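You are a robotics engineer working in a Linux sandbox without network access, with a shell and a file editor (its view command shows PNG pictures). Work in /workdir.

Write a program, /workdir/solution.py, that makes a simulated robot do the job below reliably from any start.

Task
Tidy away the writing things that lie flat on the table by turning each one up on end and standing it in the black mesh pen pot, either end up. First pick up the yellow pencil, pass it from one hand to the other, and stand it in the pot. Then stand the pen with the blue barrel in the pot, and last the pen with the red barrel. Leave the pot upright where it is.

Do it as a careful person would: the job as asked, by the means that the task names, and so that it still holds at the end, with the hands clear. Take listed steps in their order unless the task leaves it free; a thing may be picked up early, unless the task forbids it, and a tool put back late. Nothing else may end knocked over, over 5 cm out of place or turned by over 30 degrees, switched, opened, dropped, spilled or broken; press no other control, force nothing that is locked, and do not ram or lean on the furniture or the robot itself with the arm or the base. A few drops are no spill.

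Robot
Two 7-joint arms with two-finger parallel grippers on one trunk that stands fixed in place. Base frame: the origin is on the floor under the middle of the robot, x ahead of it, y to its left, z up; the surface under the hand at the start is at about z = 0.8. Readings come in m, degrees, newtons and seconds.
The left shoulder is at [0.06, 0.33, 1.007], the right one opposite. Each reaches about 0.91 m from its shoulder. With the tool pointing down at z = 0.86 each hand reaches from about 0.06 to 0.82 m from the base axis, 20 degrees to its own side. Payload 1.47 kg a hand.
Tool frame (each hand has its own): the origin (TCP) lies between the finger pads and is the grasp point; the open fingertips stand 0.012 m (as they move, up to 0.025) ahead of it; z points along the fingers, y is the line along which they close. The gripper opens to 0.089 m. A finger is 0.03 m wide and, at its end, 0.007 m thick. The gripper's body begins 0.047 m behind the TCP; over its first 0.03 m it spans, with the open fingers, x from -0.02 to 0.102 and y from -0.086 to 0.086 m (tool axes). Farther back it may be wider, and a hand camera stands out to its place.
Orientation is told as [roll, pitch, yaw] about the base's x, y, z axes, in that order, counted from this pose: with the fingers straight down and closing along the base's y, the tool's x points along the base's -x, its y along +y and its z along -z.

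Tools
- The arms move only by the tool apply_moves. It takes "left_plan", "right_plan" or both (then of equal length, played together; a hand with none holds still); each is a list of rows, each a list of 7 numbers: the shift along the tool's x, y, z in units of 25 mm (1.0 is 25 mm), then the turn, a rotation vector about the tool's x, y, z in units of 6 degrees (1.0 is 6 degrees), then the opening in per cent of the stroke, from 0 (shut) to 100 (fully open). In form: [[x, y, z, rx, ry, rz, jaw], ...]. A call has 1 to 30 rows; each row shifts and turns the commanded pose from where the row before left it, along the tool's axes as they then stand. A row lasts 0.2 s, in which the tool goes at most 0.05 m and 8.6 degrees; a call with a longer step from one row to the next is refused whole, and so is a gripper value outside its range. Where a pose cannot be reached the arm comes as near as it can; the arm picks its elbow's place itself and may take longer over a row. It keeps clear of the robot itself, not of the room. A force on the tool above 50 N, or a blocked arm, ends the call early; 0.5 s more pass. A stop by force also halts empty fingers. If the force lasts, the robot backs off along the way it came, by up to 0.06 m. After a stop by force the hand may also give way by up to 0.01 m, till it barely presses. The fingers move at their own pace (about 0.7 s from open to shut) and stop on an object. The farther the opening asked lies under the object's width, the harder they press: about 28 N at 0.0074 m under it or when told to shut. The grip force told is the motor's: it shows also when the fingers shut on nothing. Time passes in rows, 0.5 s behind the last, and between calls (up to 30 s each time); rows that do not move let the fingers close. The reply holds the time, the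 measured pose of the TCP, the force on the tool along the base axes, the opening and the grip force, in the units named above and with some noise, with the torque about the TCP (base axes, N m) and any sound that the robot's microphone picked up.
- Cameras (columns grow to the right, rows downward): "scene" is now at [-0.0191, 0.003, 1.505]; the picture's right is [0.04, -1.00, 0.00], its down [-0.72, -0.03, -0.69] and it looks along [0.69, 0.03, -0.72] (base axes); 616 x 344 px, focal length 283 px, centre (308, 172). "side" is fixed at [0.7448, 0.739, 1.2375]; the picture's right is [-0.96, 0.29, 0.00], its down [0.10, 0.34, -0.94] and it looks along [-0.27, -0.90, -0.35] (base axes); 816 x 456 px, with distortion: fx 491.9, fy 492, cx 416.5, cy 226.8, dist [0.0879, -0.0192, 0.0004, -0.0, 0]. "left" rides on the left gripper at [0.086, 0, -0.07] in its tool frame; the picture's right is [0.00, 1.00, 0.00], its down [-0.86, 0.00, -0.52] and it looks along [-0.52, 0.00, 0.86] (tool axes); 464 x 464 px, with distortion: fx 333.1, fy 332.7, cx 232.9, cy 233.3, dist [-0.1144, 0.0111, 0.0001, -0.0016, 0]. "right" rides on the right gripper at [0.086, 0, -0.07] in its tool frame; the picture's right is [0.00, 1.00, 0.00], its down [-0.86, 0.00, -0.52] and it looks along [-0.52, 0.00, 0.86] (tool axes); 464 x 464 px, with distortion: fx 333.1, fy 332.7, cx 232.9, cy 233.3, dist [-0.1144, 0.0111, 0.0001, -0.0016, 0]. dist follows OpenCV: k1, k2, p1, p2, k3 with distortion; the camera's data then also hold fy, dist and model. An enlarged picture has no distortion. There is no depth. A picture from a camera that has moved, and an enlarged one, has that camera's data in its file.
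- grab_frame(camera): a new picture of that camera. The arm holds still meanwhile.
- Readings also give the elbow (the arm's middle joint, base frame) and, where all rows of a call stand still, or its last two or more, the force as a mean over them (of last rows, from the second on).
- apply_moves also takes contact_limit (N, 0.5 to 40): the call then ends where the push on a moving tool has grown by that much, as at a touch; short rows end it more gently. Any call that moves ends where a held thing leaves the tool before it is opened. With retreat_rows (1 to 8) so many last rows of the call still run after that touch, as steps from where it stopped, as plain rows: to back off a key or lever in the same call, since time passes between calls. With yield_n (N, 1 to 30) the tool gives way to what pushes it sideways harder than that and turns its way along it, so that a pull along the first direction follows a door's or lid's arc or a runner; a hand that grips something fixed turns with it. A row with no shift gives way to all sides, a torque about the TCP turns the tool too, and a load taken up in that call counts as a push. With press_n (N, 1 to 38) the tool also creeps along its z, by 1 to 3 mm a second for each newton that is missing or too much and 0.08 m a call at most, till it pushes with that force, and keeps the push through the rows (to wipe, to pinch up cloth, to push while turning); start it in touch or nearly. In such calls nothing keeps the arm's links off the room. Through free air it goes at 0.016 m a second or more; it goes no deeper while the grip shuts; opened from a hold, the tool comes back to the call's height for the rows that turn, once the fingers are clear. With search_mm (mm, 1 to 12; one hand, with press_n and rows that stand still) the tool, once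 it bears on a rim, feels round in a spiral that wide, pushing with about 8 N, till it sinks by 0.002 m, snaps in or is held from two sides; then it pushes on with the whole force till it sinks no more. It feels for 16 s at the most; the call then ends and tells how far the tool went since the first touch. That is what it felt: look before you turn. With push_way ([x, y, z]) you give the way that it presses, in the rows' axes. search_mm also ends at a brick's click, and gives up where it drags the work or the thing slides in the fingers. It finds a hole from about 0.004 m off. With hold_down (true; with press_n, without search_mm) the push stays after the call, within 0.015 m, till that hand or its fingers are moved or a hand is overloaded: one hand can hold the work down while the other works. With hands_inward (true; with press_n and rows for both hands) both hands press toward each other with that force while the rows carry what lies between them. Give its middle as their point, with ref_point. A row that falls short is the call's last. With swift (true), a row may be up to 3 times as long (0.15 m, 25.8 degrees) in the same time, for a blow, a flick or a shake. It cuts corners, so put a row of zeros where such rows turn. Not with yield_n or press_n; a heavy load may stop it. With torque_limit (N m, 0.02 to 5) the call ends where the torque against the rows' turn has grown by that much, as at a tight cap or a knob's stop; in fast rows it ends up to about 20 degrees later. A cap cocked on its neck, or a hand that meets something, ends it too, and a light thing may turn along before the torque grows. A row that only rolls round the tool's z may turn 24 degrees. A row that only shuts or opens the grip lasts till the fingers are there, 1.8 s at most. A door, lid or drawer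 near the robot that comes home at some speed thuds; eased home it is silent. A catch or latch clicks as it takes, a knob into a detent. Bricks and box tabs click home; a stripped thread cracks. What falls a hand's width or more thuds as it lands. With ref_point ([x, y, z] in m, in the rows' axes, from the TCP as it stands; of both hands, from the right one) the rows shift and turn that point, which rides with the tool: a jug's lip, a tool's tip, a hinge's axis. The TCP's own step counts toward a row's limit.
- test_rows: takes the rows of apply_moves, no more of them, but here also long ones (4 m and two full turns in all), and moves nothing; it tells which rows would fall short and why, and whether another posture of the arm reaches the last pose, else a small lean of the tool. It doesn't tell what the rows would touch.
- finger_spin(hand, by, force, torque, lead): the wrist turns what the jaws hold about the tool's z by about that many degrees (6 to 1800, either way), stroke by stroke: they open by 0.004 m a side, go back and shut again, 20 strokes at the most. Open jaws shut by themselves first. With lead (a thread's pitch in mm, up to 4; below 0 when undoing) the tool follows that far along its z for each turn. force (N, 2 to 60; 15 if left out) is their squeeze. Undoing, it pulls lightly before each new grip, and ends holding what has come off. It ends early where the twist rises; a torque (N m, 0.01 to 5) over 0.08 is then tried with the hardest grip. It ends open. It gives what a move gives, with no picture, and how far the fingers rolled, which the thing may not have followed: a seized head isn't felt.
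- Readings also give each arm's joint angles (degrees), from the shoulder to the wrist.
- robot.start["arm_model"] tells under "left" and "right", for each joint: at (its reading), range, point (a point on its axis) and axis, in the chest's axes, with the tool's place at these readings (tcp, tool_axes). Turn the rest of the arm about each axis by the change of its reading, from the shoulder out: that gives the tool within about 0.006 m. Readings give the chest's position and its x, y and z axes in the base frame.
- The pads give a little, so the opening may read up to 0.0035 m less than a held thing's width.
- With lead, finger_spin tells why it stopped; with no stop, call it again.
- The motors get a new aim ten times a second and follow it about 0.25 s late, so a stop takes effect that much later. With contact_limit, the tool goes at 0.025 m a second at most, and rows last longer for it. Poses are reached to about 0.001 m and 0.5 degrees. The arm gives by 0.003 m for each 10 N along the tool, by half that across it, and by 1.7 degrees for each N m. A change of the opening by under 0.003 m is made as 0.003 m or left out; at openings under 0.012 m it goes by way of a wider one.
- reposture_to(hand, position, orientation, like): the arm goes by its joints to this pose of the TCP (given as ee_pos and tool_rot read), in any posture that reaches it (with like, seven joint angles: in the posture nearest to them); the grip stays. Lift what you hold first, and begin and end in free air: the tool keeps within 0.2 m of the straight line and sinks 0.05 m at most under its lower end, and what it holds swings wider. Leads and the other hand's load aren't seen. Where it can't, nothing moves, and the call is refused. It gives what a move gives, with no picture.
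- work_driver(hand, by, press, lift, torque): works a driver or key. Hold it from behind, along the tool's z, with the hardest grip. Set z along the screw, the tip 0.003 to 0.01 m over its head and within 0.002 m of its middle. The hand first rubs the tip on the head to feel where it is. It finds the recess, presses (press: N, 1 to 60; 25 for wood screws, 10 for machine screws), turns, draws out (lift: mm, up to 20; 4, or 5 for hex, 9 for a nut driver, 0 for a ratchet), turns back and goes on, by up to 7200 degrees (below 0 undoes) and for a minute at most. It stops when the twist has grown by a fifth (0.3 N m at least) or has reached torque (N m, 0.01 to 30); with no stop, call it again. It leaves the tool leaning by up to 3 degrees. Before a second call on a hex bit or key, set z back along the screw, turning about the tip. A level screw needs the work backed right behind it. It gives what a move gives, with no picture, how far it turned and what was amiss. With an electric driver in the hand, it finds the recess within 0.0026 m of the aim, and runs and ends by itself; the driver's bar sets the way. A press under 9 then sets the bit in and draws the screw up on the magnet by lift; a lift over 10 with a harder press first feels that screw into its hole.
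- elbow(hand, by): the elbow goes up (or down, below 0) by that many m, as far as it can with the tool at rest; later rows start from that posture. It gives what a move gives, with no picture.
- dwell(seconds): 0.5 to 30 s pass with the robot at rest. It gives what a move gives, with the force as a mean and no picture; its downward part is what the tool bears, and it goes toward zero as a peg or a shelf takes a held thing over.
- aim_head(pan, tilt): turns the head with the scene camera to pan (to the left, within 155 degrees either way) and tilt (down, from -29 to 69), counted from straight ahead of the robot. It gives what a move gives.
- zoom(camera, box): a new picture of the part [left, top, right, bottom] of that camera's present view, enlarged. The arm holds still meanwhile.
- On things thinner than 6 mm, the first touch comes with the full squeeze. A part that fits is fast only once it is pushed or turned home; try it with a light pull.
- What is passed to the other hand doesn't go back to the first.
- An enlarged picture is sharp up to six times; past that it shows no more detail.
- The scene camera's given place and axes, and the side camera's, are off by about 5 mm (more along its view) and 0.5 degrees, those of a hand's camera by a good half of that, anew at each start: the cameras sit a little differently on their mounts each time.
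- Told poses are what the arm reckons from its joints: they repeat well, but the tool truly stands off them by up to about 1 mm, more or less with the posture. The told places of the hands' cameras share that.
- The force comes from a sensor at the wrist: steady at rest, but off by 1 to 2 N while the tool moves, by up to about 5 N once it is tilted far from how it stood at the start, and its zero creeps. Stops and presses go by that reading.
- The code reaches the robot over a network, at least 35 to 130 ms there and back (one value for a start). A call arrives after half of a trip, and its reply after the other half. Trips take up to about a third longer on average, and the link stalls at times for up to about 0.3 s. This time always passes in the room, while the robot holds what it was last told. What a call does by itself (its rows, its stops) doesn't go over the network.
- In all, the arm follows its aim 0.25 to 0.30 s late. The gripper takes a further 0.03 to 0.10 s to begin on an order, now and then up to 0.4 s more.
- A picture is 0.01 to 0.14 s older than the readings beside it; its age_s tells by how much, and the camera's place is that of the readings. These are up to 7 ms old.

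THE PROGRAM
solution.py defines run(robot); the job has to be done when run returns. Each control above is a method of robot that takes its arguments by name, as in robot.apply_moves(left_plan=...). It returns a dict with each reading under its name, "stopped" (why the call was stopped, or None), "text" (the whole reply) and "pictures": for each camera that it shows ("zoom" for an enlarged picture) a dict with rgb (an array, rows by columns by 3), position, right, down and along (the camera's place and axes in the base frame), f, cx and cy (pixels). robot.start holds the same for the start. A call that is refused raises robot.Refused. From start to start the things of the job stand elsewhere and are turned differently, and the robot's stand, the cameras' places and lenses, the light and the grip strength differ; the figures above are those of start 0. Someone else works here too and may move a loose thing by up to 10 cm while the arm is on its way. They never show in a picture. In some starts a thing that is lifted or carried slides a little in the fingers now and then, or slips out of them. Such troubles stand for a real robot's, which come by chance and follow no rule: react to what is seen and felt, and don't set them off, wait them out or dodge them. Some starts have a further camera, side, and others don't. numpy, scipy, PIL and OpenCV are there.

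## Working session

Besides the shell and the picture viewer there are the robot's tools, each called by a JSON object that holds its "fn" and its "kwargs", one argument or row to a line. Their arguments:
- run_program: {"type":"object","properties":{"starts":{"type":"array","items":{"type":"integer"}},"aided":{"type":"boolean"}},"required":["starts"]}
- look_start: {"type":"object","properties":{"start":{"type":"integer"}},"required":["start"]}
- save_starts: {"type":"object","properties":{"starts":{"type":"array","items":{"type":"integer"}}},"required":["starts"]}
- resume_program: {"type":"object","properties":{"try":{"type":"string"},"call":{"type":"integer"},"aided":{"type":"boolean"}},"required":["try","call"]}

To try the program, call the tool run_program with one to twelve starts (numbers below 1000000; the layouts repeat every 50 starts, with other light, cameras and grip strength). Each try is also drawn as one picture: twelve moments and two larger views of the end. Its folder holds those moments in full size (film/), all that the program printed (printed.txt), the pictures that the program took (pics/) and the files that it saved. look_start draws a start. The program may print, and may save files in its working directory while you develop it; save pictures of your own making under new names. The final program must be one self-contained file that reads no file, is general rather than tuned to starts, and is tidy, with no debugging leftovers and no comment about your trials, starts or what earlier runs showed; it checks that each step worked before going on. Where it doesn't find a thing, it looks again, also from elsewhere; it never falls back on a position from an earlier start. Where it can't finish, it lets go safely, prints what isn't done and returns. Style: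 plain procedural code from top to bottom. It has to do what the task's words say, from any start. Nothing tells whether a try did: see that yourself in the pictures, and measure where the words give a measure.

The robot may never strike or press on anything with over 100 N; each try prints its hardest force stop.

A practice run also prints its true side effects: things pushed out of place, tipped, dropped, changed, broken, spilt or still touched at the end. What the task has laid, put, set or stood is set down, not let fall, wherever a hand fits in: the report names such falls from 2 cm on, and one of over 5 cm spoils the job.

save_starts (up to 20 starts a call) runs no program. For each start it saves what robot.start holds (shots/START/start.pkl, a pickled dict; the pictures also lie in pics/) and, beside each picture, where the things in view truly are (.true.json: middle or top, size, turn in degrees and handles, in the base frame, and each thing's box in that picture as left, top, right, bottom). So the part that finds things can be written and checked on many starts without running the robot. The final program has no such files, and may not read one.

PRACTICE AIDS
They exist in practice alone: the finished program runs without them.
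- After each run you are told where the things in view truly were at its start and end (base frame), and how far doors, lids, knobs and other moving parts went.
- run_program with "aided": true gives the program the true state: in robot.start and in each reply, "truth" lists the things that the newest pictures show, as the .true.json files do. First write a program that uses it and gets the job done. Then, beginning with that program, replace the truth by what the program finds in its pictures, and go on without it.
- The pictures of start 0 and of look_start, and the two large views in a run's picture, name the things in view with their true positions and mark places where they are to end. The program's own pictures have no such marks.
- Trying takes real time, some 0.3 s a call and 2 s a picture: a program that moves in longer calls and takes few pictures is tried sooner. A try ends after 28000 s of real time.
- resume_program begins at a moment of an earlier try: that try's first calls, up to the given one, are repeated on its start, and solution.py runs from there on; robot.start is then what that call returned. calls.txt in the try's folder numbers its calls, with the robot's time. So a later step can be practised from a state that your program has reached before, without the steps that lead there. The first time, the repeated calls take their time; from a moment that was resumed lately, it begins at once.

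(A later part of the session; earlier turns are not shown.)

{"fn": "run_program", "kwargs": {
  "starts": [79,36,37,63,75,86],
  "aided": true
}}

```text
start 79: the program ran to its end; ended at 294 s after 131 calls; force stops 0; side effects: none; picture: runs/018_start79/film.png
truly, at the start (base frame, m): pencil middle [0.521, 0.292, 0.804], turned -17.0 degrees; pen pot middle [0.666, 0.103, 0.849], turned 85.0 degrees; blue ballpoint pen middle [0.699, -0.068, 0.805], turned -61.0 degrees; red ballpoint pen middle [0.518, -0.11, 0.805], turned 175.0 degrees; teal clipboard latch middle [0.776, -0.048, 1.063], turned to -0.0 degrees (shut 0.0, open 30.0); red pen button middle [0.588, -0.114, 0.805], slid to -0.0 (shut 0.0, open 0.005); teal clipboard clip middle [0.76, 0.097, 0.941], turned to -0.0 degrees (shut 0.0, open 50.0)
truly, at the end (base frame, m): pencil middle [0.681, 0.102, 0.875], turned 174.0 degrees; pen pot middle [0.666, 0.103, 0.849], turned 85.0 degrees; blue ballpoint pen middle [0.68, 0.078, 0.869], turned 105.0 degrees; red ballpoint pen middle [0.665, 0.131, 0.878], turned 90.0 degrees; visit form middle [0.445, -0.442, 0.8], its own corners [[0.309, -0.329, 0.8], [0.302, -0.545, 0.801], [0.581, -0.555, 0.8], [0.588, -0.339, 0.8]], 100% lying open; lab request pad middle [0.547, 0.615, 0.805], turned -84.0 degrees; charging dock middle [0.695, -0.65, 0.823], turned -90.0 degrees; blue pen button middle [0.682, 0.073, 0.938], slid to -0.0 (shut 0.0, open 0.005); teal clipboard clip middle [0.76, 0.097, 0.941], turned to -0.0 degrees (shut 0.0, open 50.0); rubber stamp middle [0.752, 0.685, 0.839], turned -82.0 degrees
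truly, parts that move: teal clipboard latch turns from 0 (shut) to 30 (open) degrees: -0 at the start, -0 to -0 on the way, -0 at the end; red pen button slides from 0 (shut) to 5 (open) mm: -0 at the start, -0 to -0 on the way, -0 at the end; teal clipboard clip turns from 0 (shut) to 50 (open) degrees: -0 at the start, -0 to -0 on the way, -0 at the end; teal clipboard lid turns from 0 (shut) to 110 (open) degrees: 91.1 at the start, 91.1 to 91.1 on the way, 91.1 at the end; blue pen button slides from 0 (shut) to 5 (open) mm: -0 at the start, -0 to -0 on the way, -0 at the end; black pen button slides from 0 (shut) to 5 (open) mm: -0 at the start, -0 to -0 on the way, -0 at the end; teal clipboard pen flap turns from 0 (shut) to 91 (open) degrees: -0 at the start, -0 to -0 on the way, -0 at the end; left top drawer slides from 0 (shut) to 420 (open) mm: 0 at the start, 0 to 0 on the way, 0 at the end
All three stand in the pot.

start 36: the program ran to its end; ended at 268 s after 121 calls; force stops 0; side effects: none; picture: runs/018_start36/film.png
truly, at the start (base frame, m): pencil middle [0.735, 0.214, 0.804], turned 47.0 degrees; pen pot middle [0.728, -0.018, 0.849], turned -71.0 degrees; blue ballpoint pen middle [0.748, -0.127, 0.805], turned -6.0 degrees; red ballpoint pen middle [0.585, -0.052, 0.805], turned 118.0 degrees
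truly, at the end (base frame, m): pencil middle [0.735, -0.033, 0.876], turned -76.0 degrees; pen pot middle [0.728, -0.018, 0.849], turned -71.0 degrees; blue ballpoint pen middle [0.744, -0.027, 0.864], turned 101.0 degrees; red ballpoint pen middle [0.725, -0.012, 0.859], turned -136.0 degrees; visit form middle [0.495, -0.442, 0.8], its own corners [[0.359, -0.329, 0.8], [0.352, -0.545, 0.801], [0.631, -0.555, 0.8], [0.638, -0.339, 0.8]], 100% lying open; lab request pad middle [0.587, 0.615, 0.805], turned -84.0 degrees; charging dock middle [0.745, -0.65, 0.823], turned -90.0 degrees
truly, parts that move: teal clipboard latch turns from 0 (shut) to 30 (open) degrees: -0 at the start, -0 to -0 on the way, -0 at the end; teal clipboard lid turns from 0 (shut) to 110 (open) degrees: 91.1 at the start, 91.1 to 91.1 on the way, 91.1 at the end; teal clipboard clip turns from 0 (shut) to 50 (open) degrees: -0 at the start, -0 to -0 on the way, -0 at the end; blue pen button slides from 0 (shut) to 5 (open) mm: -0 at the start, -0 to -0 on the way, -0 at the end; red pen button slides from 0 (shut) to 5 (open) mm: -0 at the start, -0 to -0 on the way, -0 at the end; teal clipboard pen flap turns from 0 (shut) to 91 (open) degrees: -0 at the start, -0 to -0 on the way, -0 at the end; black pen button slides from 0 (shut) to 5 (open) mm: -0 at the start, -0 to -0 on the way, -0 at the end
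All three stand in the pot.

start 37: the program ran to its end; ended at 284 s after 126 calls; force stops 0; side effects: none; picture: runs/018_start37/film.png
truly, at the start (base frame, m): pencil middle [0.508, 0.004, 0.804], turned -76.0 degrees; pen pot middle [0.66, 0.046, 0.849], turned 157.0 degrees; blue ballpoint pen middle [0.763, -0.085, 0.805], turned -57.0 degrees; red ballpoint pen middle [0.608, -0.167, 0.805], turned 97.0 degrees
truly, at the end (base frame, m): pencil middle [0.689, 0.044, 0.887], turned 1.0 degrees; pen pot middle [0.66, 0.046, 0.849], turned 157.0 degrees; blue ballpoint pen middle [0.68, 0.054, 0.875], turned 14.0 degrees; red ballpoint pen middle [0.676, 0.021, 0.869], turned 158.0 degrees; lab request pad middle [0.535, 0.565, 0.805], turned -84.0 degrees; visit form middle [0.495, -0.492, 0.8], its own corners [[0.359, -0.379, 0.8], [0.352, -0.595, 0.801], [0.631, -0.605, 0.8], [0.638, -0.389, 0.8]], 100% lying open; rubber stamp middle [0.74, 0.635, 0.839], turned -82.0 degrees; teal clipboard latch middle [0.826, -0.098, 1.063], turned to -0.0 degrees (shut 0.0, open 30.0)
truly, parts that move: teal clipboard clip turns from 0 (shut) to 50 (open) degrees: -0 at the start, -0 to -0 on the way, -0 at the end; teal clipboard latch turns from 0 (shut) to 30 (open) degrees: -0 at the start, -0 to -0 on the way, -0 at the end; red pen button slides from 0 (shut) to 5 (open) mm: -0 at the start, -0 to -0 on the way, -0 at the end; teal clipboard lid turns from 0 (shut) to 110 (open) degrees: 91.1 at the start, 91.1 to 91.1 on the way, 91.1 at the end; blue pen button slides from 0 (shut) to 5 (open) mm: -0 at the start, -0 to -0 on the way, -0 at the end; teal clipboard pen flap turns from 0 (shut) to 91 (open) degrees: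 -0 at the start, -0 to -0 on the way, -0 at the end
All three stand in the pot.

start 63: the program ran to its end; ended at 303 s after 129 calls; force stops 0; side effects: none; picture: runs/018_start63/film.png
truly, at the start (base frame, m): pencil middle [0.6, 0.386, 0.804], turned -60.0 degrees; pen pot middle [0.795, 0.088, 0.849], turned -33.0 degrees; blue ballpoint pen middle [0.627, -0.134, 0.805], turned -176.0 degrees; red ballpoint pen middle [0.603, 0.045, 0.805], turned 124.0 degrees
truly, at the end (base frame, m): pencil middle [0.808, 0.06, 0.888], turned -70.0 degrees; pen pot middle [0.795, 0.088, 0.849], turned -33.0 degrees; blue ballpoint pen middle [0.821, 0.104, 0.878], turned 35.0 degrees; red ballpoint pen middle [0.765, 0.088, 0.869], turned -11.0 degrees; visit form middle [0.545, -0.392, 0.8], its own corners [[0.409, -0.279, 0.8], [0.402, -0.495, 0.801], [0.681, -0.505, 0.8], [0.688, -0.289, 0.8]], 100% lying open; lab request pad middle [0.657, 0.665, 0.805], turned -84.0 degrees; lined note sheet middle [0.54, -0.652, 0.8], its own corners [[0.395, -0.552, 0.801], [0.406, -0.767, 0.8], [0.685, -0.753, 0.8], [0.674, -0.537, 0.8]], 100% lying open; charging dock middle [0.795, -0.6, 0.823], turned -90.0 degrees
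truly, parts that move: teal clipboard lid turns from 0 (shut) to 110 (open) degrees: 91.1 at the start, 91.1 to 91.1 on the way, 91.1 at the end; teal clipboard latch turns from 0 (shut) to 30 (open) degrees: -0 at the start, -0 to -0 on the way, -0 at the end; teal clipboard clip turns from 0 (shut) to 50 (open) degrees: -0 at the start, -0 to -0 on the way, -0 at the end; red pen button slides from 0 (shut) to 5 (open) mm: -0 at the start, -0 to -0 on the way, -0 at the end; black pen button slides from 0 (shut) to 5 (open) mm: -0 at the start, -0 to -0 on the way, -0 at the end; teal clipboard pen flap turns from 0 (shut) to 91 (open) degrees: -0 at the start, -0 to -0 on the way, -0 at the end; left top drawer slides from 0 (shut) to 420 (open) mm: 0 at the start, 0 to 0 on the way, 0 at the end; left middle drawer slides from 0 (shut) to 420 (open) mm: 0 at the start, 0 to 0 on the way, 0 at the end
All three stand in the pot.

start 75: the program ran to its end; ended at 258 s after 121 calls; force stops 0; side effects: none; picture: runs/018_start75/film.png
truly, at the start (base frame, m): pencil middle [0.604, 0.09, 0.804], turned -85.0 degrees; pen pot middle [0.723, 0.045, 0.849], turned -169.0 degrees; blue ballpoint pen middle [0.723, -0.11, 0.805], turned 77.0 degrees; red ballpoint pen middle [0.53, -0.1, 0.805], turned 53.0 degrees; red pen button middle [0.489, -0.156, 0.805], slid to -0.0 (shut 0.0, open 0.005)
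truly, at the end (base frame, m): pencil middle [0.72, 0.061, 0.876], turned 121.0 degrees; pen pot middle [0.723, 0.045, 0.849], turned -169.0 degrees; blue ballpoint pen middle [0.725, 0.04, 0.858], turned 168.0 degrees; red ballpoint pen middle [0.723, 0.014, 0.875], turned -52.0 degrees; visit form middle [0.495, -0.442, 0.8], its own corners [[0.359, -0.329, 0.8], [0.352, -0.545, 0.801], [0.631, -0.555, 0.8], [0.638, -0.339, 0.8]], 100% lying open; lab request pad middle [0.518, 0.615, 0.805], turned -84.0 degrees; rubber stamp middle [0.723, 0.685, 0.839], turned -82.0 degrees; charging dock middle [0.745, -0.65, 0.823], turned -90.0 degrees
truly, parts that move: red pen button slides from 0 (shut) to 5 (open) mm: -0 at the start, -0 to -0 on the way, -0 at the end; teal clipboard clip turns from 0 (shut) to 50 (open) degrees: -0 at the start, -0 to -0 on the way, -0 at the end; teal clipboard latch turns from 0 (shut) to 30 (open) degrees: -0 at the start, -0 to -0 on the way, -0 at the end; blue pen button slides from 0 (shut) to 5 (open) mm: -0 at the start, -0 to -0 on the way, -0 at the end; teal clipboard lid turns from 0 (shut) to 110 (open) degrees: 91.1 at the start, 91.1 to 91.1 on the way, 91.1 at the end; black pen button slides from 0 (shut) to 5 (open) mm: -0 at the start, -0 to -0 on the way, -0 at the end; teal clipboard pen flap turns from 0 (shut) to 91 (open) degrees: -0 at the start, -0 to -0 on the way, -0 at the end
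All three stand in the pot.

start 86: the program ran to its end; ended at 262 s after 118 calls; force stops 0; side effects: none; picture: runs/018_start86/film.png
truly, at the start (base frame, m): pencil middle [0.735, 0.214, 0.804], turned 47.0 degrees; pen pot middle [0.728, -0.018, 0.849], turned -71.0 degrees; blue ballpoint pen middle [0.748, -0.127, 0.805], turned -6.0 degrees; red ballpoint pen middle [0.585, -0.052, 0.805], turned 118.0 degrees; screen cloth middle [0.442, 0.79, 0.801], its own corners [[0.362, 0.865, 0.801], [0.369, 0.72, 0.801], [0.514, 0.72, 0.801], [0.507, 0.864, 0.801]], 100% lying open; lab request pad middle [0.587, 0.615, 0.805], turned -84.0 degrees
truly, at the end (base frame, m): pencil middle [0.753, -0.033, 0.888], turned -27.0 degrees; pen pot middle [0.728, -0.018, 0.849], turned -71.0 degrees; blue ballpoint pen middle [0.752, -0.003, 0.869], turned -150.0 degrees; red ballpoint pen middle [0.703, -0.032, 0.869], turned 20.0 degrees; visit form middle [0.495, -0.442, 0.8], its own corners [[0.359, -0.329, 0.8], [0.352, -0.545, 0.801], [0.631, -0.555, 0.8], [0.638, -0.339, 0.8]], 100% lying open; lab request pad middle [0.587, 0.615, 0.805], turned -84.0 degrees; charging dock middle [0.745, -0.65, 0.823], turned -90.0 degrees
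truly, parts that move: teal clipboard lid turns from 0 (shut) to 110 (open) degrees: 91.1 at the start, 91.1 to 91.1 on the way, 91.1 at the end; teal clipboard latch turns from 0 (shut) to 30 (open) degrees: -0 at the start, -0 to -0 on the way, -0 at the end; teal clipboard clip turns from 0 (shut) to 50 (open) degrees: -0 at the start, -0 to -0 on the way, -0 at the end; blue pen button slides from 0 (shut) to 5 (open) mm: -0 at the start, -0 to -0 on the way, -0 at the end; red pen button slides from 0 (shut) to 5 (open) mm: -0 at the start, -0 to -0 on the way, -0 at the end; black pen button slides from 0 (shut) to 5 (open) mm: -0 at the start, -0 to -0 on the way, -0 at the end; teal clipboard pen flap turns from 0 (shut) to 91 (open) degrees: -0 at the start, -0 to -0 on the way, -0 at the end
All three stand in the pot.
```

```bash
cd /workdir && python3 dev/brief.py 018
```

```text
018_start36 P:gripL1 P:gripL0 pass1 st2 st1 rel8 B:gripL3 B:gripL2 st6 st4 rel8 R:gripR1 R:gripR0 st6 st5 rel11 |OK
018_start37 P:gripR1 P:gripR0 pass1 SLID(0,4) st1 SLID(0,4) st0 rel8 B:rakeR2 B:rakeR1 MOVED:bluebal B:gripR4 B:gripR3 st6 st5 rel13 R:gripR1 R:gripR0 st6 st5 rel7 |OK
018_start63 P:gripR1 P:gripL2 P:gripL1 pass1 st3 st2 rel7 B:gripL2 B:gripL1 st5 st4 rel15 R:gripR1 R:gripR0 st6 st4 rel12 |OK
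018_start75 P:gripL1 P:gripL0 pass1 st2 st1 rel6 B:gripR1 TIGHT(0.0008,inf) B:gripR0 st4 st3 rel8 R:gripL2 R:gripL1 st7 st6 st6 rel13 |OK
018_start79 P:gripL6 P:gripL6 pass1 st1 st0 rel9 B:shiftR2 TIGHT(-0.006,inf) B:shiftR2 LAY B:gripR3 B:gripR2 st7 st5 rel14 R:gripL2 R:gripL1 st6 st5 rel15 |OK
018_start86 P:gripL1 P:gripL0 pass1 st2 st1 rel6 B:gripL3 B:gripL2 st6 st5 rel7 R:gripR1 R:gripR0 st6 st5 rel12 |OK
```

{"fn": "run_program", "kwargs": {
  "starts": [100,101,102,103,104,105,106,107,108,109,110,111],
  "aided": true
}}

```text
start 100: the program ran to its end; ended at 256 s after 116 calls; force stops 0; side effects: none; picture: runs/019_start100/film.png
truly, at the start (base frame, m): pencil middle [0.618, 0.167, 0.804], turned 76.0 degrees; pen pot middle [0.732, 0.156, 0.849], turned -95.0 degrees; blue ballpoint pen middle [0.652, -0.016, 0.805], turned -98.0 degrees; red ballpoint pen middle [0.546, -0.093, 0.805], turned -76.0 degrees; red pen button middle [0.528, -0.025, 0.805], slid to -0.0 (shut 0.0, open 0.005)
truly, at the end (base frame, m): pencil middle [0.757, 0.172, 0.888], turned 32.0 degrees; pen pot middle [0.732, 0.156, 0.849], turned -95.0 degrees; blue ballpoint pen middle [0.716, 0.158, 0.87], turned 165.0 degrees; red ballpoint pen middle [0.736, 0.184, 0.869], turned -108.0 degrees; red pen button middle [0.738, 0.191, 0.938], slid to -0.0 (shut 0.0, open 0.005); visit form middle [0.495, -0.442, 0.8], its own corners [[0.359, -0.329, 0.8], [0.352, -0.545, 0.801], [0.631, -0.555, 0.8], [0.638, -0.339, 0.8]], 100% lying open; lab request pad middle [0.581, 0.615, 0.805], turned -84.0 degrees; charging dock middle [0.745, -0.65, 0.823], turned -90.0 degrees; rubber stamp middle [0.786, 0.685, 0.839], turned -82.0 degrees
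truly, parts that move: red pen button slides from 0 (shut) to 5 (open) mm: -0 at the start, -0 to -0 on the way, -0 at the end; teal clipboard latch turns from 0 (shut) to 30 (open) degrees: -0 at the start, -0 to -0 on the way, -0 at the end; teal clipboard clip turns from 0 (shut) to 50 (open) degrees: -0 at the start, -0 to -0 on the way, -0 at the end; teal clipboard lid turns from 0 (shut) to 110 (open) degrees: 91.1 at the start, 91.1 to 91.1 on the way, 91.1 at the end; blue pen button slides from 0 (shut) to 5 (open) mm: -0 at the start, -0 to -0 on the way, -0 at the end; black pen button slides from 0 (shut) to 5 (open) mm: -0 at the start, -0 to -0 on the way, -0 at the end; teal clipboard pen flap turns from 0 (shut) to 91 (open) degrees: -0 at the start, -0 to -0 on the way, -0 at the end
All three stand in the pot.

start 101: the program ran to its end; ended at 362 s after 185 calls; force stops 0; side effects: none; picture: runs/019_start101/film.png
truly, at the start (base frame, m): pencil middle [0.53, 0.383, 0.804], turned 2.0 degrees; pen pot middle [0.689, 0.146, 0.849], turned 106.0 degrees; blue ballpoint pen middle [0.646, -0.025, 0.805], turned 28.0 degrees; red ballpoint pen middle [0.568, -0.13, 0.805], turned -130.0 degrees; teal clipboard latch middle [0.776, 0.002, 1.063], turned to -0.0 degrees (shut 0.0, open 30.0)
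truly, at the end (base frame, m): pencil middle [0.719, 0.138, 0.889], turned 2.0 degrees; pen pot middle [0.689, 0.146, 0.849], turned 106.0 degrees; blue ballpoint pen middle [0.702, 0.131, 0.865], turned 145.0 degrees; red ballpoint pen middle [0.703, 0.172, 0.878], turned 51.0 degrees; visit form middle [0.445, -0.392, 0.8], its own corners [[0.309, -0.279, 0.8], [0.302, -0.495, 0.801], [0.581, -0.505, 0.8], [0.588, -0.289, 0.8]], 100% lying open; teal clipboard clip middle [0.76, 0.147, 0.941], turned to -0.0 degrees (shut 0.0, open 50.0); charging dock middle [0.695, -0.6, 0.823], turned -90.0 degrees; lab request pad middle [0.556, 0.665, 0.805], turned -84.0 degrees; blue pen button middle [0.722, 0.118, 0.93], slid to -0.0 (shut 0.0, open 0.005); lined note sheet middle [0.44, -0.652, 0.8], its own corners [[0.295, -0.552, 0.801], [0.306, -0.767, 0.8], [0.585, -0.753, 0.8], [0.574, -0.537, 0.8]], 100% lying open
truly, parts that move: teal clipboard latch turns from 0 (shut) to 30 (open) degrees: -0 at the start, -0 to -0 on the way, -0 at the end; teal clipboard clip turns from 0 (shut) to 50 (open) degrees: -0 at the start, -0 to -0 on the way, -0 at the end; blue pen button slides from 0 (shut) to 5 (open) mm: -0 at the start, -0 to -0 on the way, -0 at the end; teal clipboard lid turns from 0 (shut) to 110 (open) degrees: 91.1 at the start, 91.1 to 91.1 on the way, 91.1 at the end; red pen button slides from 0 (shut) to 5 (open) mm: -0 at the start, -0 to -0 on the way, -0 at the end; black pen button slides from 0 (shut) to 5 (open) mm: -0 at the start, -0 to -0 on the way, -0 at the end; teal clipboard pen flap turns from 0 (shut) to 91 (open) degrees: -0 at the start, -0 to -0 on the way, -0 at the end; left top drawer slides from 0 (shut) to 420 (open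) mm: 0 at the start, 0 to 0 on the way, 0 at the end
The pencil slipped out of the left hand.
All three stand in the pot.

start 102: the program ran to its end; ended at 258 s after 121 calls; force stops 0; side effects: none; picture: runs/019_start102/film.png
truly, at the start (base frame, m): pencil middle [0.597, 0.031, 0.804], turned 8.0 degrees; pen pot middle [0.673, 0.122, 0.849], turned -106.0 degrees; blue ballpoint pen middle [0.664, -0.063, 0.805], turned -19.0 degrees; red ballpoint pen middle [0.488, -0.134, 0.805], turned -175.0 degrees; red pen button middle [0.557, -0.127, 0.805], slid to -0.0 (shut 0.0, open 0.005); blue pen button middle [0.598, -0.041, 0.805], slid to -0.0 (shut 0.0, open 0.005)
truly, at the end (base frame, m): pencil middle [0.702, 0.123, 0.888], turned 5.0 degrees; pen pot middle [0.673, 0.122, 0.849], turned -106.0 degrees; blue ballpoint pen middle [0.675, 0.117, 0.858], turned 170.0 degrees; red ballpoint pen middle [0.671, 0.151, 0.878], turned 97.0 degrees; lab request pad middle [0.629, 0.565, 0.805], turned -84.0 degrees; visit form middle [0.545, -0.492, 0.8], its own corners [[0.409, -0.379, 0.8], [0.402, -0.595, 0.801], [0.681, -0.605, 0.8], [0.688, -0.389, 0.8]], 100% lying open; blue pen button middle [0.714, 0.111, 0.915], slid to -0.0 (shut 0.0, open 0.005)
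truly, parts that move: red pen button slides from 0 (shut) to 5 (open) mm: -0 at the start, -0 to -0 on the way, -0 at the end; blue pen button slides from 0 (shut) to 5 (open) mm: -0 at the start, -0 to -0 on the way, -0 at the end; teal clipboard latch turns from 0 (shut) to 30 (open) degrees: -0 at the start, -0 to -0 on the way, -0 at the end; teal clipboard clip turns from 0 (shut) to 50 (open) degrees: -0 at the start, -0 to -0 on the way, -0 at the end; teal clipboard lid turns from 0 (shut) to 110 (open) degrees: 91.1 at the start, 91.1 to 91.1 on the way, 91.1 at the end; teal clipboard pen flap turns from 0 (shut) to 91 (open) degrees: -0 at the start, -0 to -0 on the way, -0 at the end
All three stand in the pot.

start 103: the program ran to its end; ended at 364 s after 170 calls; force stops 0; side effects: none; picture: runs/019_start103/film.png
truly, at the start (base frame, m): pencil middle [0.739, 0.341, 0.804], turned 113.0 degrees; pen pot middle [0.702, 0.129, 0.849], turned 111.0 degrees; blue ballpoint pen middle [0.62, -0.136, 0.805], turned -28.0 degrees; red ballpoint pen middle [0.519, -0.002, 0.805], turned -167.0 degrees; blue pen button middle [0.558, -0.104, 0.805], slid to -0.0 (shut 0.0, open 0.005); visit form middle [0.495, -0.392, 0.8], its own corners [[0.359, -0.279, 0.8], [0.352, -0.495, 0.801], [0.631, -0.505, 0.8], [0.638, -0.289, 0.8]], 100% lying open
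truly, at the end (base frame, m): pencil middle [0.716, 0.118, 0.877], turned -14.0 degrees; pen pot middle [0.702, 0.129, 0.849], turned 111.0 degrees; blue ballpoint pen middle [0.709, 0.136, 0.858], turned 155.0 degrees; red ballpoint pen middle [0.713, 0.155, 0.878], turned 74.0 degrees; visit form middle [0.495, -0.392, 0.8], its own corners [[0.359, -0.279, 0.8], [0.352, -0.495, 0.801], [0.631, -0.505, 0.8], [0.638, -0.289, 0.8]], 100% lying open; lab request pad middle [0.529, 0.665, 0.805], turned -84.0 degrees; charging dock middle [0.745, -0.6, 0.823], turned -90.0 degrees; teal clipboard clip middle [0.81, 0.147, 0.941], turned to -0.0 degrees (shut 0.0, open 50.0); blue pen button middle [0.744, 0.121, 0.917], slid to -0.0 (shut 0.0, open 0.005); lined note sheet middle [0.49, -0.652, 0.8], its own corners [[0.345, -0.552, 0.801], [0.356, -0.767, 0.8], [0.635, -0.753, 0.8], [0.624, -0.537, 0.8]], 100% lying open
truly, parts that move: blue pen button slides from 0 (shut) to 5 (open) mm: -0 at the start, -0 to -0 on the way, -0 at the end; teal clipboard clip turns from 0 (shut) to 50 (open) degrees: -0 at the start, -0 to -0 on the way, -0 at the end; teal clipboard lid turns from 0 (shut) to 110 (open) degrees: 91.1 at the start, 91.1 to 91.1 on the way, 91.1 at the end; teal clipboard latch turns from 0 (shut) to 30 (open) degrees: -0 at the start, -0 to -0 on the way, -0 at the end; red pen button slides from 0 (shut) to 5 (open) mm: -0 at the start, -0 to -0 on the way, -0 at the end; black pen button slides from 0 (shut) to 5 (open) mm: -0 at the start, -0 to -0 on the way, -0 at the end; teal clipboard pen flap turns from 0 (shut) to 91 (open) degrees: -0 at the start, -0 to -0 on the way, -0 at the end; left top drawer slides from 0 (shut) to 420 (open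) mm: 0 at the start, 0 to 0 on the way, 0 at the end
The pencil slipped out of the left hand.
The pencil slipped out of the right hand.
All three stand in the pot.

start 104: the program ran to its end; ended at 277 s after 129 calls; force stops 0; side effects: none; picture: runs/019_start104/film.png
truly, at the start (base frame, m): pencil middle [0.781, 0.243, 0.804], turned 163.0 degrees; pen pot middle [0.715, -0.059, 0.849], turned 58.0 degrees; blue ballpoint pen middle [0.683, -0.165, 0.805], turned 5.0 degrees; red ballpoint pen middle [0.534, -0.154, 0.805], turned 92.0 degrees
truly, at the end (base frame, m): pencil middle [0.731, -0.059, 0.875], turned 173.0 degrees; pen pot middle [0.715, -0.059, 0.849], turned 58.0 degrees; blue ballpoint pen middle [0.728, -0.085, 0.869], turned 136.0 degrees; red ballpoint pen middle [0.7, -0.083, 0.869], turned 79.0 degrees; visit form middle [0.495, -0.492, 0.8], its own corners [[0.359, -0.379, 0.8], [0.352, -0.595, 0.801], [0.631, -0.605, 0.8], [0.638, -0.389, 0.8]], 100% lying open; lab request pad middle [0.581, 0.565, 0.805], turned -84.0 degrees; teal clipboard latch middle [0.826, -0.098, 1.063], turned to -0.0 degrees (shut 0.0, open 30.0); red pen button middle [0.699, -0.087, 0.938], slid to -0.0 (shut 0.0, open 0.005); rubber stamp middle [0.786, 0.635, 0.839], turned -82.0 degrees; blue pen button middle [0.733, -0.089, 0.938], slid to -0.0 (shut 0.0, open 0.005)
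truly, parts that move: teal clipboard latch turns from 0 (shut) to 30 (open) degrees: -0 at the start, -0 to -0 on the way, -0 at the end; red pen button slides from 0 (shut) to 5 (open) mm: -0 at the start, -0 to -0 on the way, -0 at the end; teal clipboard lid turns from 0 (shut) to 110 (open) degrees: 91.1 at the start, 91.1 to 91.1 on the way, 91.1 at the end; teal clipboard clip turns from 0 (shut) to 50 (open) degrees: -0 at the start, -0 to -0 on the way, -0 at the end; blue pen button slides from 0 (shut) to 5 (open) mm: -0 at the start, -0 to -0 on the way, -0 at the end; teal clipboard pen flap turns from 0 (shut) to 91 (open) degrees: -0 at the start, -0 to -0 on the way, -0 at the end; left top drawer slides from 0 (shut) to 420 (open) mm: 0 at the start, 0 to 0 on the way, 0 at the end
All three stand in the pot.

start 105: the program ran to its end; ended at 262 s after 126 calls; force stops 0; side effects: none; picture: runs/019_start105/film.png
truly, at the start (base frame, m): pencil middle [0.739, 0.333, 0.804], turned 84.0 degrees; pen pot middle [0.696, 0.028, 0.849], turned -41.0 degrees; blue ballpoint pen middle [0.612, -0.082, 0.805], turned -92.0 degrees; red ballpoint pen middle [0.437, -0.125, 0.805], turned -166.0 degrees; red pen button middle [0.504, -0.106, 0.805], slid to -0.0 (shut 0.0, open 0.005); teal clipboard latch middle [0.776, -0.048, 1.063], turned to -0.0 degrees (shut 0.0, open 30.0)
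truly, at the end (base frame, m): pencil middle [0.705, 0.016, 0.875], turned 129.0 degrees; pen pot middle [0.696, 0.028, 0.849], turned -41.0 degrees; blue ballpoint pen middle [0.721, 0.045, 0.878], turned 7.0 degrees; red ballpoint pen middle [0.67, 0.016, 0.878], turned -143.0 degrees; visit form middle [0.445, -0.442, 0.8], its own corners [[0.309, -0.329, 0.8], [0.302, -0.545, 0.801], [0.581, -0.555, 0.8], [0.588, -0.339, 0.8]], 100% lying open; lab request pad middle [0.556, 0.615, 0.805], turned -84.0 degrees; charging dock middle [0.695, -0.65, 0.823], turned -90.0 degrees; teal clipboard clip middle [0.76, 0.097, 0.941], turned to -0.0 degrees (shut 0.0, open 50.0); rubber stamp middle [0.761, 0.685, 0.839], turned -82.0 degrees
truly, parts that move: red pen button slides from 0 (shut) to 5 (open) mm: -0 at the start, -0 to -0 on the way, -0 at the end; teal clipboard latch turns from 0 (shut) to 30 (open) degrees: -0 at the start, -0 to -0 on the way, -0 at the end; teal clipboard clip turns from 0 (shut) to 50 (open) degrees: -0 at the start, -0 to -0 on the way, -0 at the end; teal clipboard lid turns from 0 (shut) to 110 (open) degrees: 91.1 at the start, 91.1 to 91.1 on the way, 91.1 at the end; blue pen button slides from 0 (shut) to 5 (open) mm: -0 at the start, -0 to -0 on the way, -0 at the end; black pen button slides from 0 (shut) to 5 (open) mm: -0 at the start, -0 to -0 on the way, -0 at the end; teal clipboard pen flap turns from 0 (shut) to 91 (open) degrees: -0 at the start, -0 to -0 on the way, -0 at the end; ink pad lid turns from 0 (shut) to 115 (open) degrees: -0 at the start, -0 to -0 on the way, -0 at the end
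All three stand in the pot.

start 106: the program ran to its end; ended at 327 s after 160 calls; force stops 0; side effects: none; picture: runs/019_start106/film.png
truly, at the start (base frame, m): pencil middle [0.793, 0.353, 0.804], turned -126.0 degrees; pen pot middle [0.692, 0.025, 0.849], turned -167.0 degrees; blue ballpoint pen middle [0.741, -0.079, 0.805], turned 8.0 degrees; red ballpoint pen middle [0.607, -0.186, 0.805], turned -78.0 degrees; screen cloth middle [0.442, 0.79, 0.801], its own corners [[0.362, 0.865, 0.801], [0.369, 0.72, 0.801], [0.514, 0.72, 0.801], [0.507, 0.864, 0.801]], 100% lying open; lab request pad middle [0.599, 0.615, 0.805], turned -84.0 degrees
truly, at the end (base frame, m): pencil middle [0.711, 0.026, 0.877], turned 172.0 degrees; pen pot middle [0.692, 0.025, 0.849], turned -167.0 degrees; blue ballpoint pen middle [0.687, 0.034, 0.859], turned -138.0 degrees; red ballpoint pen middle [0.684, 0.023, 0.858], turned -55.0 degrees; visit form middle [0.495, -0.442, 0.8], its own corners [[0.359, -0.329, 0.8], [0.352, -0.545, 0.801], [0.631, -0.555, 0.8], [0.638, -0.339, 0.8]], 100% lying open; lab request pad middle [0.599, 0.615, 0.805], turned -84.0 degrees; charging dock middle [0.745, -0.65, 0.823], turned -90.0 degrees
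truly, parts that move: red pen button slides from 0 (shut) to 5 (open) mm: -0 at the start, -0 to -0 on the way, -0 at the end; teal clipboard latch turns from 0 (shut) to 30 (open) degrees: -0 at the start, -0 to -0 on the way, -0 at the end; teal clipboard lid turns from 0 (shut) to 110 (open) degrees: 91.1 at the start, 91.1 to 91.1 on the way, 91.1 at the end; blue pen button slides from 0 (shut) to 5 (open) mm: -0 at the start, -0 to -0 on the way, -0 at the end; teal clipboard clip turns from 0 (shut) to 50 (open) degrees: -0 at the start, -0 to -0 on the way, -0 at the end; black pen button slides from 0 (shut) to 5 (open) mm: -0 at the start, -0 to -0 on the way, -0 at the end; teal clipboard pen flap turns from 0 (shut) to 91 (open) degrees: -0 at the start, -0 to -0 on the way, -0 at the end; left top drawer slides from 0 (shut) to 420 (open) mm: 0 at the start, 0 to 0 on the way, 0 at the end
The pencil slipped out of the left hand.
All three stand in the pot.

start 107: the program ran to its end; ended at 247 s after 117 calls; force stops 0; side effects: none; picture: runs/019_start107/film.png
truly, at the start (base frame, m): pencil middle [0.629, 0.193, 0.804], turned 10.0 degrees; pen pot middle [0.674, -0.039, 0.849], turned -82.0 degrees; blue ballpoint pen middle [0.648, -0.17, 0.805], turned -26.0 degrees; red ballpoint pen middle [0.468, -0.142, 0.805], turned -84.0 degrees; lab request pad middle [0.475, 0.577, 0.805], turned -84.0 degrees; screen cloth middle [0.442, 0.79, 0.801], its own corners [[0.362, 0.865, 0.801], [0.369, 0.72, 0.801], [0.514, 0.72, 0.801], [0.507, 0.864, 0.801]], 100% lying open; ink pad lid middle [0.588, 0.767, 0.814], turned to -0.0 degrees (shut 0.0, open 115.0); ink pad middle [0.59, 0.767, 0.805], turned -90.0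 degrees; red pen button middle [0.46, -0.073, 0.805], slid to -0.0 (shut 0.0, open 0.005); rubber stamp middle [0.68, 0.647, 0.839], turned -82.0 degrees; surface cleaner bottle trigger middle [0.771, 0.807, 0.98], turned to -0.0 degrees (shut 0.0, open 20.0); surface cleaner bottle middle [0.775, 0.776, 0.912], turned -82.0 degrees
truly, at the end (base frame, m): pencil middle [0.704, -0.037, 0.888], turned 1.0 degrees; pen pot middle [0.674, -0.039, 0.849], turned -82.0 degrees; blue ballpoint pen middle [0.665, -0.06, 0.865], turned 5.0 degrees; red ballpoint pen middle [0.646, -0.054, 0.875], turned -67.0 degrees; visit form middle [0.495, -0.442, 0.8], its own corners [[0.359, -0.329, 0.8], [0.352, -0.545, 0.801], [0.631, -0.555, 0.8], [0.638, -0.339, 0.8]], 100% lying open; lab request pad middle [0.475, 0.577, 0.805], turned -84.0 degrees; rubber stamp middle [0.68, 0.647, 0.839], turned -82.0 degrees; charging dock middle [0.745, -0.65, 0.823], turned -90.0 degrees; blue pen button middle [0.643, -0.061, 0.931], slid to -0.0 (shut 0.0, open 0.005)
truly, parts that move: ink pad lid turns from 0 (shut) to 115 (open) degrees: -0 at the start, -0 to -0 on the way, -0 at the end; red pen button slides from 0 (shut) to 5 (open) mm: -0 at the start, -0 to -0 on the way, -0 at the end; surface cleaner bottle trigger turns from 0 (shut) to 20 (open) degrees: -0 at the start, -0 to -0 on the way, -0 at the end; teal clipboard latch turns from 0 (shut) to 30 (open) degrees: -0 at the start, -0 to -0 on the way, -0 at the end; teal clipboard lid turns from 0 (shut) to 110 (open) degrees: 91.1 at the start, 91.1 to 91.1 on the way, 91.1 at the end; teal clipboard clip turns from 0 (shut) to 50 (open) degrees: -0 at the start, -0 to -0 on the way, -0 at the end; blue pen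 button slides from 0 (shut) to 5 (open) mm: -0 at the start, -0 to -0 on the way, -0 at the end; black pen button slides from 0 (shut) to 5 (open) mm: -0 at the start, -0 to -0 on the way, -0 at the end
All three stand in the pot.

start 108: the program ran to its end; ended at 213 s after 93 calls; force stops 0; side effects: none; picture: runs/019_start108/film.png
truly, at the start (base frame, m): pencil middle [0.671, 0.302, 0.804], turned 175.0 degrees; pen pot middle [0.722, -0.031, 0.849], turned 56.0 degrees; blue ballpoint pen middle [0.83, -0.17, 0.805], turned 92.0 degrees; red ballpoint pen middle [0.622, -0.093, 0.805], turned -108.0 degrees
truly, at the end (base frame, m): pencil middle [0.726, -0.015, 0.876], turned 67.0 degrees; pen pot middle [0.722, -0.031, 0.849], turned 56.0 degrees; blue ballpoint pen middle [0.83, -0.17, 0.805], turned 92.0 degrees; red ballpoint pen middle [0.622, -0.093, 0.805], turned -108.0 degrees; visit form middle [0.545, -0.442, 0.8], its own corners [[0.409, -0.329, 0.8], [0.402, -0.545, 0.801], [0.681, -0.555, 0.8], [0.688, -0.339, 0.8]], 100% lying open; lab request pad middle [0.611, 0.615, 0.805], turned -84.0 degrees; lined note sheet middle [0.54, -0.702, 0.8], its own corners [[0.395, -0.602, 0.801], [0.406, -0.817, 0.8], [0.685, -0.803, 0.8], [0.674, -0.587, 0.8]], 100% lying open
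truly, parts that move: red pen button slides from 0 (shut) to 5 (open) mm: -0 at the start, -0 to -0 on the way, -0 at the end; teal clipboard lid turns from 0 (shut) to 110 (open) degrees: 91.1 at the start, 91.1 to 91.1 on the way, 91.1 at the end; teal clipboard latch turns from 0 (shut) to 30 (open) degrees: -0 at the start, -0 to -0 on the way, -0 at the end; teal clipboard clip turns from 0 (shut) to 50 (open) degrees: -0 at the start, -0 to -0 on the way, -0 at the end; blue pen button slides from 0 (shut) to 5 (open) mm: -0 at the start, -0 to -0 on the way, -0 at the end; left top drawer slides from 0 (shut) to 420 (open) mm: 0 at the start, 0 to 0 on the way, 0 at the end; teal clipboard pen flap turns from 0 (shut) to 91 (open) degrees: -0 at the start, -0 to -0 on the way, -0 at the end; black pen button slides from 0 (shut) to 5 (open) mm: -0 at the start, -0 to -0 on the way, -0 at the end
The pencil slipped out of the left hand.
The pencil slipped out of the right hand.
The pencil slipped out of the left hand.
Cannot go on: the blue pen lies where no hand can get at it.
Not in the pot: blue pen, red pen

start 109: the program ran to its end; ended at 264 s after 121 calls; force stops 0; side effects: none; picture: runs/019_start109/film.png
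truly, at the start (base frame, m): pencil middle [0.709, 0.237, 0.804], turned -107.0 degrees; pen pot middle [0.758, 0.022, 0.849], turned -39.0 degrees; blue ballpoint pen middle [0.621, -0.119, 0.805], turned 98.0 degrees; red ballpoint pen middle [0.581, -0.01, 0.805], turned -173.0 degrees
truly, at the end (base frame, m): pencil middle [0.756, -0.008, 0.888], turned 88.0 degrees; pen pot middle [0.758, 0.022, 0.849], turned -38.0 degrees; blue ballpoint pen middle [0.758, 0.026, 0.858], turned -16.0 degrees; red ballpoint pen middle [0.731, 0.009, 0.878], turned -147.0 degrees; visit form middle [0.495, -0.442, 0.8], its own corners [[0.359, -0.329, 0.8], [0.352, -0.545, 0.801], [0.631, -0.555, 0.8], [0.638, -0.339, 0.8]], 100% lying open; lab request pad middle [0.53, 0.615, 0.805], turned -84.0 degrees; charging dock middle [0.745, -0.65, 0.823], turned -90.0 degrees; rubber stamp middle [0.735, 0.685, 0.839], turned -82.0 degrees
truly, parts that move: teal clipboard clip turns from 0 (shut) to 50 (open) degrees: -0 at the start, -0 to -0 on the way, -0 at the end; teal clipboard latch turns from 0 (shut) to 30 (open) degrees: -0 at the start, -0 to -0 on the way, -0 at the end; blue pen button slides from 0 (shut) to 5 (open) mm: -0 at the start, -0 to -0 on the way, -0 at the end; teal clipboard lid turns from 0 (shut) to 110 (open) degrees: 91.1 at the start, 91.1 to 91.1 on the way, 91.1 at the end; black pen button slides from 0 (shut) to 5 (open) mm: -0 at the start, -0 to -0 on the way, -0 at the end; teal clipboard pen flap turns from 0 (shut) to 91 (open) degrees: -0 at the start, -0 to -0 on the way, -0 at the end; red pen button slides from 0 (shut) to 5 (open) mm: -0 at the start, -0 to -0 on the way, -0 at the end
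All three stand in the pot.

start 110: the program ran to its end; ended at 309 s after 147 calls; force stops 0; side effects: none; picture: runs/019_start110/film.png
truly, at the start (base frame, m): pencil middle [0.553, 0.259, 0.804], turned 58.0 degrees; pen pot middle [0.7, 0.035, 0.849], turned 109.0 degrees; blue ballpoint pen middle [0.632, -0.102, 0.805], turned -120.0 degrees; red ballpoint pen middle [0.483, -0.153, 0.805], turned 131.0 degrees; red pen button middle [0.53, -0.204, 0.805], slid to -0.0 (shut 0.0, open 0.005); teal clipboard latch middle [0.776, -0.048, 1.063], turned to -0.0 degrees (shut 0.0, open 30.0); teal clipboard clip middle [0.76, 0.097, 0.941], turned to -0.0 degrees (shut 0.0, open 50.0)
truly, at the end (base frame, m): pencil middle [0.709, 0.047, 0.875], turned -128.0 degrees; pen pot middle [0.7, 0.035, 0.849], turned 109.0 degrees; blue ballpoint pen middle [0.718, 0.04, 0.865], turned -114.0 degrees; red ballpoint pen middle [0.691, 0.027, 0.859], turned 121.0 degrees; visit form middle [0.445, -0.442, 0.8], its own corners [[0.309, -0.329, 0.8], [0.302, -0.545, 0.801], [0.581, -0.555, 0.8], [0.588, -0.339, 0.8]], 100% lying open; lab request pad middle [0.504, 0.615, 0.805], turned -84.0 degrees; charging dock middle [0.695, -0.65, 0.823], turned -90.0 degrees; rubber stamp middle [0.709, 0.685, 0.839], turned -82.0 degrees; teal clipboard clip middle [0.76, 0.097, 0.941], turned to -0.0 degrees (shut 0.0, open 50.0)
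truly, parts that move: red pen button slides from 0 (shut) to 5 (open) mm: -0 at the start, -0 to -0 on the way, -0 at the end; teal clipboard latch turns from 0 (shut) to 30 (open) degrees: -0 at the start, -0 to -0 on the way, -0 at the end; teal clipboard clip turns from 0 (shut) to 50 (open) degrees: -0 at the start, -0 to -0 on the way, -0 at the end; teal clipboard lid turns from 0 (shut) to 110 (open) degrees: 91.1 at the start, 91.1 to 91.1 on the way, 91.1 at the end; blue pen button slides from 0 (shut) to 5 (open) mm: -0 at the start, -0 to -0 on the way, -0 at the end; black pen button slides from 0 (shut) to 5 (open) mm: -0 at the start, -0 to -0 on the way, -0 at the end; teal clipboard pen flap turns from 0 (shut) to 91 (open) degrees: -0 at the start, -0 to -0 on the way, -0 at the end; left top drawer slides from 0 (shut) to 420 (open) mm: 0 at the start, 0 to 0 on the way, 0 at the end
All three stand in the pot.

start 111: the program ran to its end; ended at 252 s after 119 calls; force stops 0; side effects: none; picture: runs/019_start111/film.png
truly, at the start (base frame, m): pencil middle [0.732, 0.386, 0.804], turned 142.0 degrees; pen pot middle [0.772, 0.073, 0.849], turned -129.0 degrees; blue ballpoint pen middle [0.766, -0.133, 0.805], turned 23.0 degrees; red ballpoint pen middle [0.699, -0.041, 0.805], turned 158.0 degrees; screen cloth middle [0.492, 0.84, 0.801], its own corners [[0.412, 0.915, 0.801], [0.419, 0.77, 0.801], [0.564, 0.77, 0.801], [0.557, 0.914, 0.801]], 100% lying open
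truly, at the end (base frame, m): pencil middle [0.785, 0.046, 0.888], turned 119.0 degrees; pen pot middle [0.772, 0.073, 0.849], turned -129.0 degrees; blue ballpoint pen middle [0.801, 0.068, 0.869], turned 179.0 degrees; red ballpoint pen middle [0.79, 0.06, 0.875], turned -38.0 degrees; visit form middle [0.545, -0.392, 0.8], its own corners [[0.409, -0.279, 0.8], [0.402, -0.495, 0.801], [0.681, -0.505, 0.8], [0.688, -0.289, 0.8]], 100% lying open; lab request pad middle [0.666, 0.665, 0.805], turned -84.0 degrees; lined note sheet middle [0.54, -0.652, 0.8], its own corners [[0.395, -0.552, 0.801], [0.406, -0.767, 0.8], [0.685, -0.753, 0.8], [0.674, -0.537, 0.8]], 100% lying open; charging dock middle [0.795, -0.6, 0.823], turned -90.0 degrees
truly, parts that move: teal clipboard latch turns from 0 (shut) to 30 (open) degrees: -0 at the start, -0 to -0 on the way, -0 at the end; teal clipboard lid turns from 0 (shut) to 110 (open) degrees: 91.1 at the start, 91.1 to 91.1 on the way, 91.1 at the end; teal clipboard clip turns from 0 (shut) to 50 (open) degrees: -0 at the start, -0 to -0 on the way, -0 at the end; blue pen button slides from 0 (shut) to 5 (open) mm: -0 at the start, -0 to -0 on the way, -0 at the end; black pen button slides from 0 (shut) to 5 (open) mm: -0 at the start, -0 to -0 on the way, -0 at the end; teal clipboard pen flap turns from 0 (shut) to 91 (open) degrees: -0 at the start, -0 to -0 on the way, -0 at the end; red pen button slides from 0 (shut) to 5 (open) mm: -0 at the start, -0 to -0 on the way, -0 at the end; left top drawer slides from 0 (shut) to 420 (open) mm: 0 at the start, 0 to 0 on the way, 0 at the end
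All three stand in the pot.
```

```bash
cd /workdir && python3 dev/brief.py 019
```

```text
019_start100 P:gripR1 P:gripR0 pass1 st1 st0 rel7 B:gripR3 B:gripR2 st7 st6 rel16 R:gripL2 R:gripL1 st6 st5 rel10 |OK
019_start101 REPO P:shiftL1 P:shiftL0 P:shiftL0 P:shiftL0 P:shiftL0 P:shiftL0 P:shiftL0 P:shiftL0 LAY P:gripL1 P:gripL0 STOP67:pick_up:the held thing |slipP left hand. P:gripL1 P:gripL0 pass1 st2 st1 rel9 B:gripL6 B:gripL4 st5 st4 rel7 R:gripL2 R:gripL2 st5 st4 st4 st4 st5 rel17 |OK
019_start102 P:gripL2 P:gripL1 pass1 REPO st2 st0 rel7 B:gripR2 B:gripR1 st6 st4 rel7 R:gripL1 R:gripL0 R:gripL0 st5 st4 rel16 |OK
019_start103 P:gripL1 P:gripL0 MOVED:pencil[0. P:gripL0 P:gripL0 pass1 STOP49:pass_over:the held thing |slipP left hand. P:gripL0 P:gripL0 pass1 st2 STOP73:bring_over_pot:the held thing |slipP right hand. P:gripR1 P:gripR0 st1 st0 rel6 B:gripR3 B:gripR2 st6 st5 st5 rel12 R:gripL1 R:gripL0 st7 st6 rel17 |OK
019_start104 P:gripL3 P:gripL2 P:gripL2 P:gripL2 pass2 st1 st0 rel9 B:gripL2 B:gripL1 st6 st5 rel7 R:gripR1 R:gripR0 st6 st5 rel12 |OK
019_start105 P:gripL3 P:gripL3 pass3 st2 st1 rel10 B:gripR3 B:gripR2 st6 st6 rel23 R:gripL2 R:gripL1 st7 st6 rel19 |OK
019_start106 P:gripL1 P:gripL0 MOVED:pencil[0. MOVED:pencil[0. P:gripL0 P:gripL0 pass1 STOP47:pass_over:the held thing |slipP left hand. P:gripL1 P:gripL0 pass1 SLID(-0.5,-4) st2 SLID(-0.25,-4) st1 rel7 B:gripL2 B:gripL1 st5 SLID(-4,0) st4 rel7 R:gripR1 R:gripR0 st6 st5 st5 st5 rel6 |OK
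019_start107 P:gripR1 P:gripR0 pass1 SLID(0,7) st2 SLID(0,6) st1 rel6 B:gripR1 B:gripR0 st5 st4 rel7 R:gripR1 R:gripR0 st5 st4 rel12 |OK
019_start108 P:gripL5 P:gripL4 P:gripL4 pass2 STOP32:pass_over:the held thing |slipP left hand. P:gripR1 REPO P:gripR1 STOP48:pick_up:the held thing |slipP right hand. P:gripR0 P:gripR1 pass1 SLID(-15.25,10) HOLDERR15 st3 st1 st1 STOP81:stand_in_pot:the held thing |slipP left hand. B:rakeR6 B:gripRinf |Cannot go on: the blue pen lies where no hand can get at it. |Not in the pot: blue pen, red pen
019_start109 P:gripL1 P:gripL0 pass1 st3 st2 rel7 B:gripR1 B:gripR0 st6 st5 rel5 R:gripL2 R:gripL1 st7 st6 rel21 |OK
019_start110 P:gripL1 P:gripL0 pass1 st2 st1 rel9 B:gripR2 B:gripR1 st5 LAY B:gripR1 B:gripR0 st6 SLID(-4,2) st4 rel8 R:gripR1 R:gripR0 st7 st6 rel12 |OK
019_start111 P:gripL2 P:gripL1 pass1 st2 st1 rel7 B:gripR4 B:gripR3 st6 st5 rel7 R:gripR2 R:gripR1 st6 st5 st5 rel14 |OK
```

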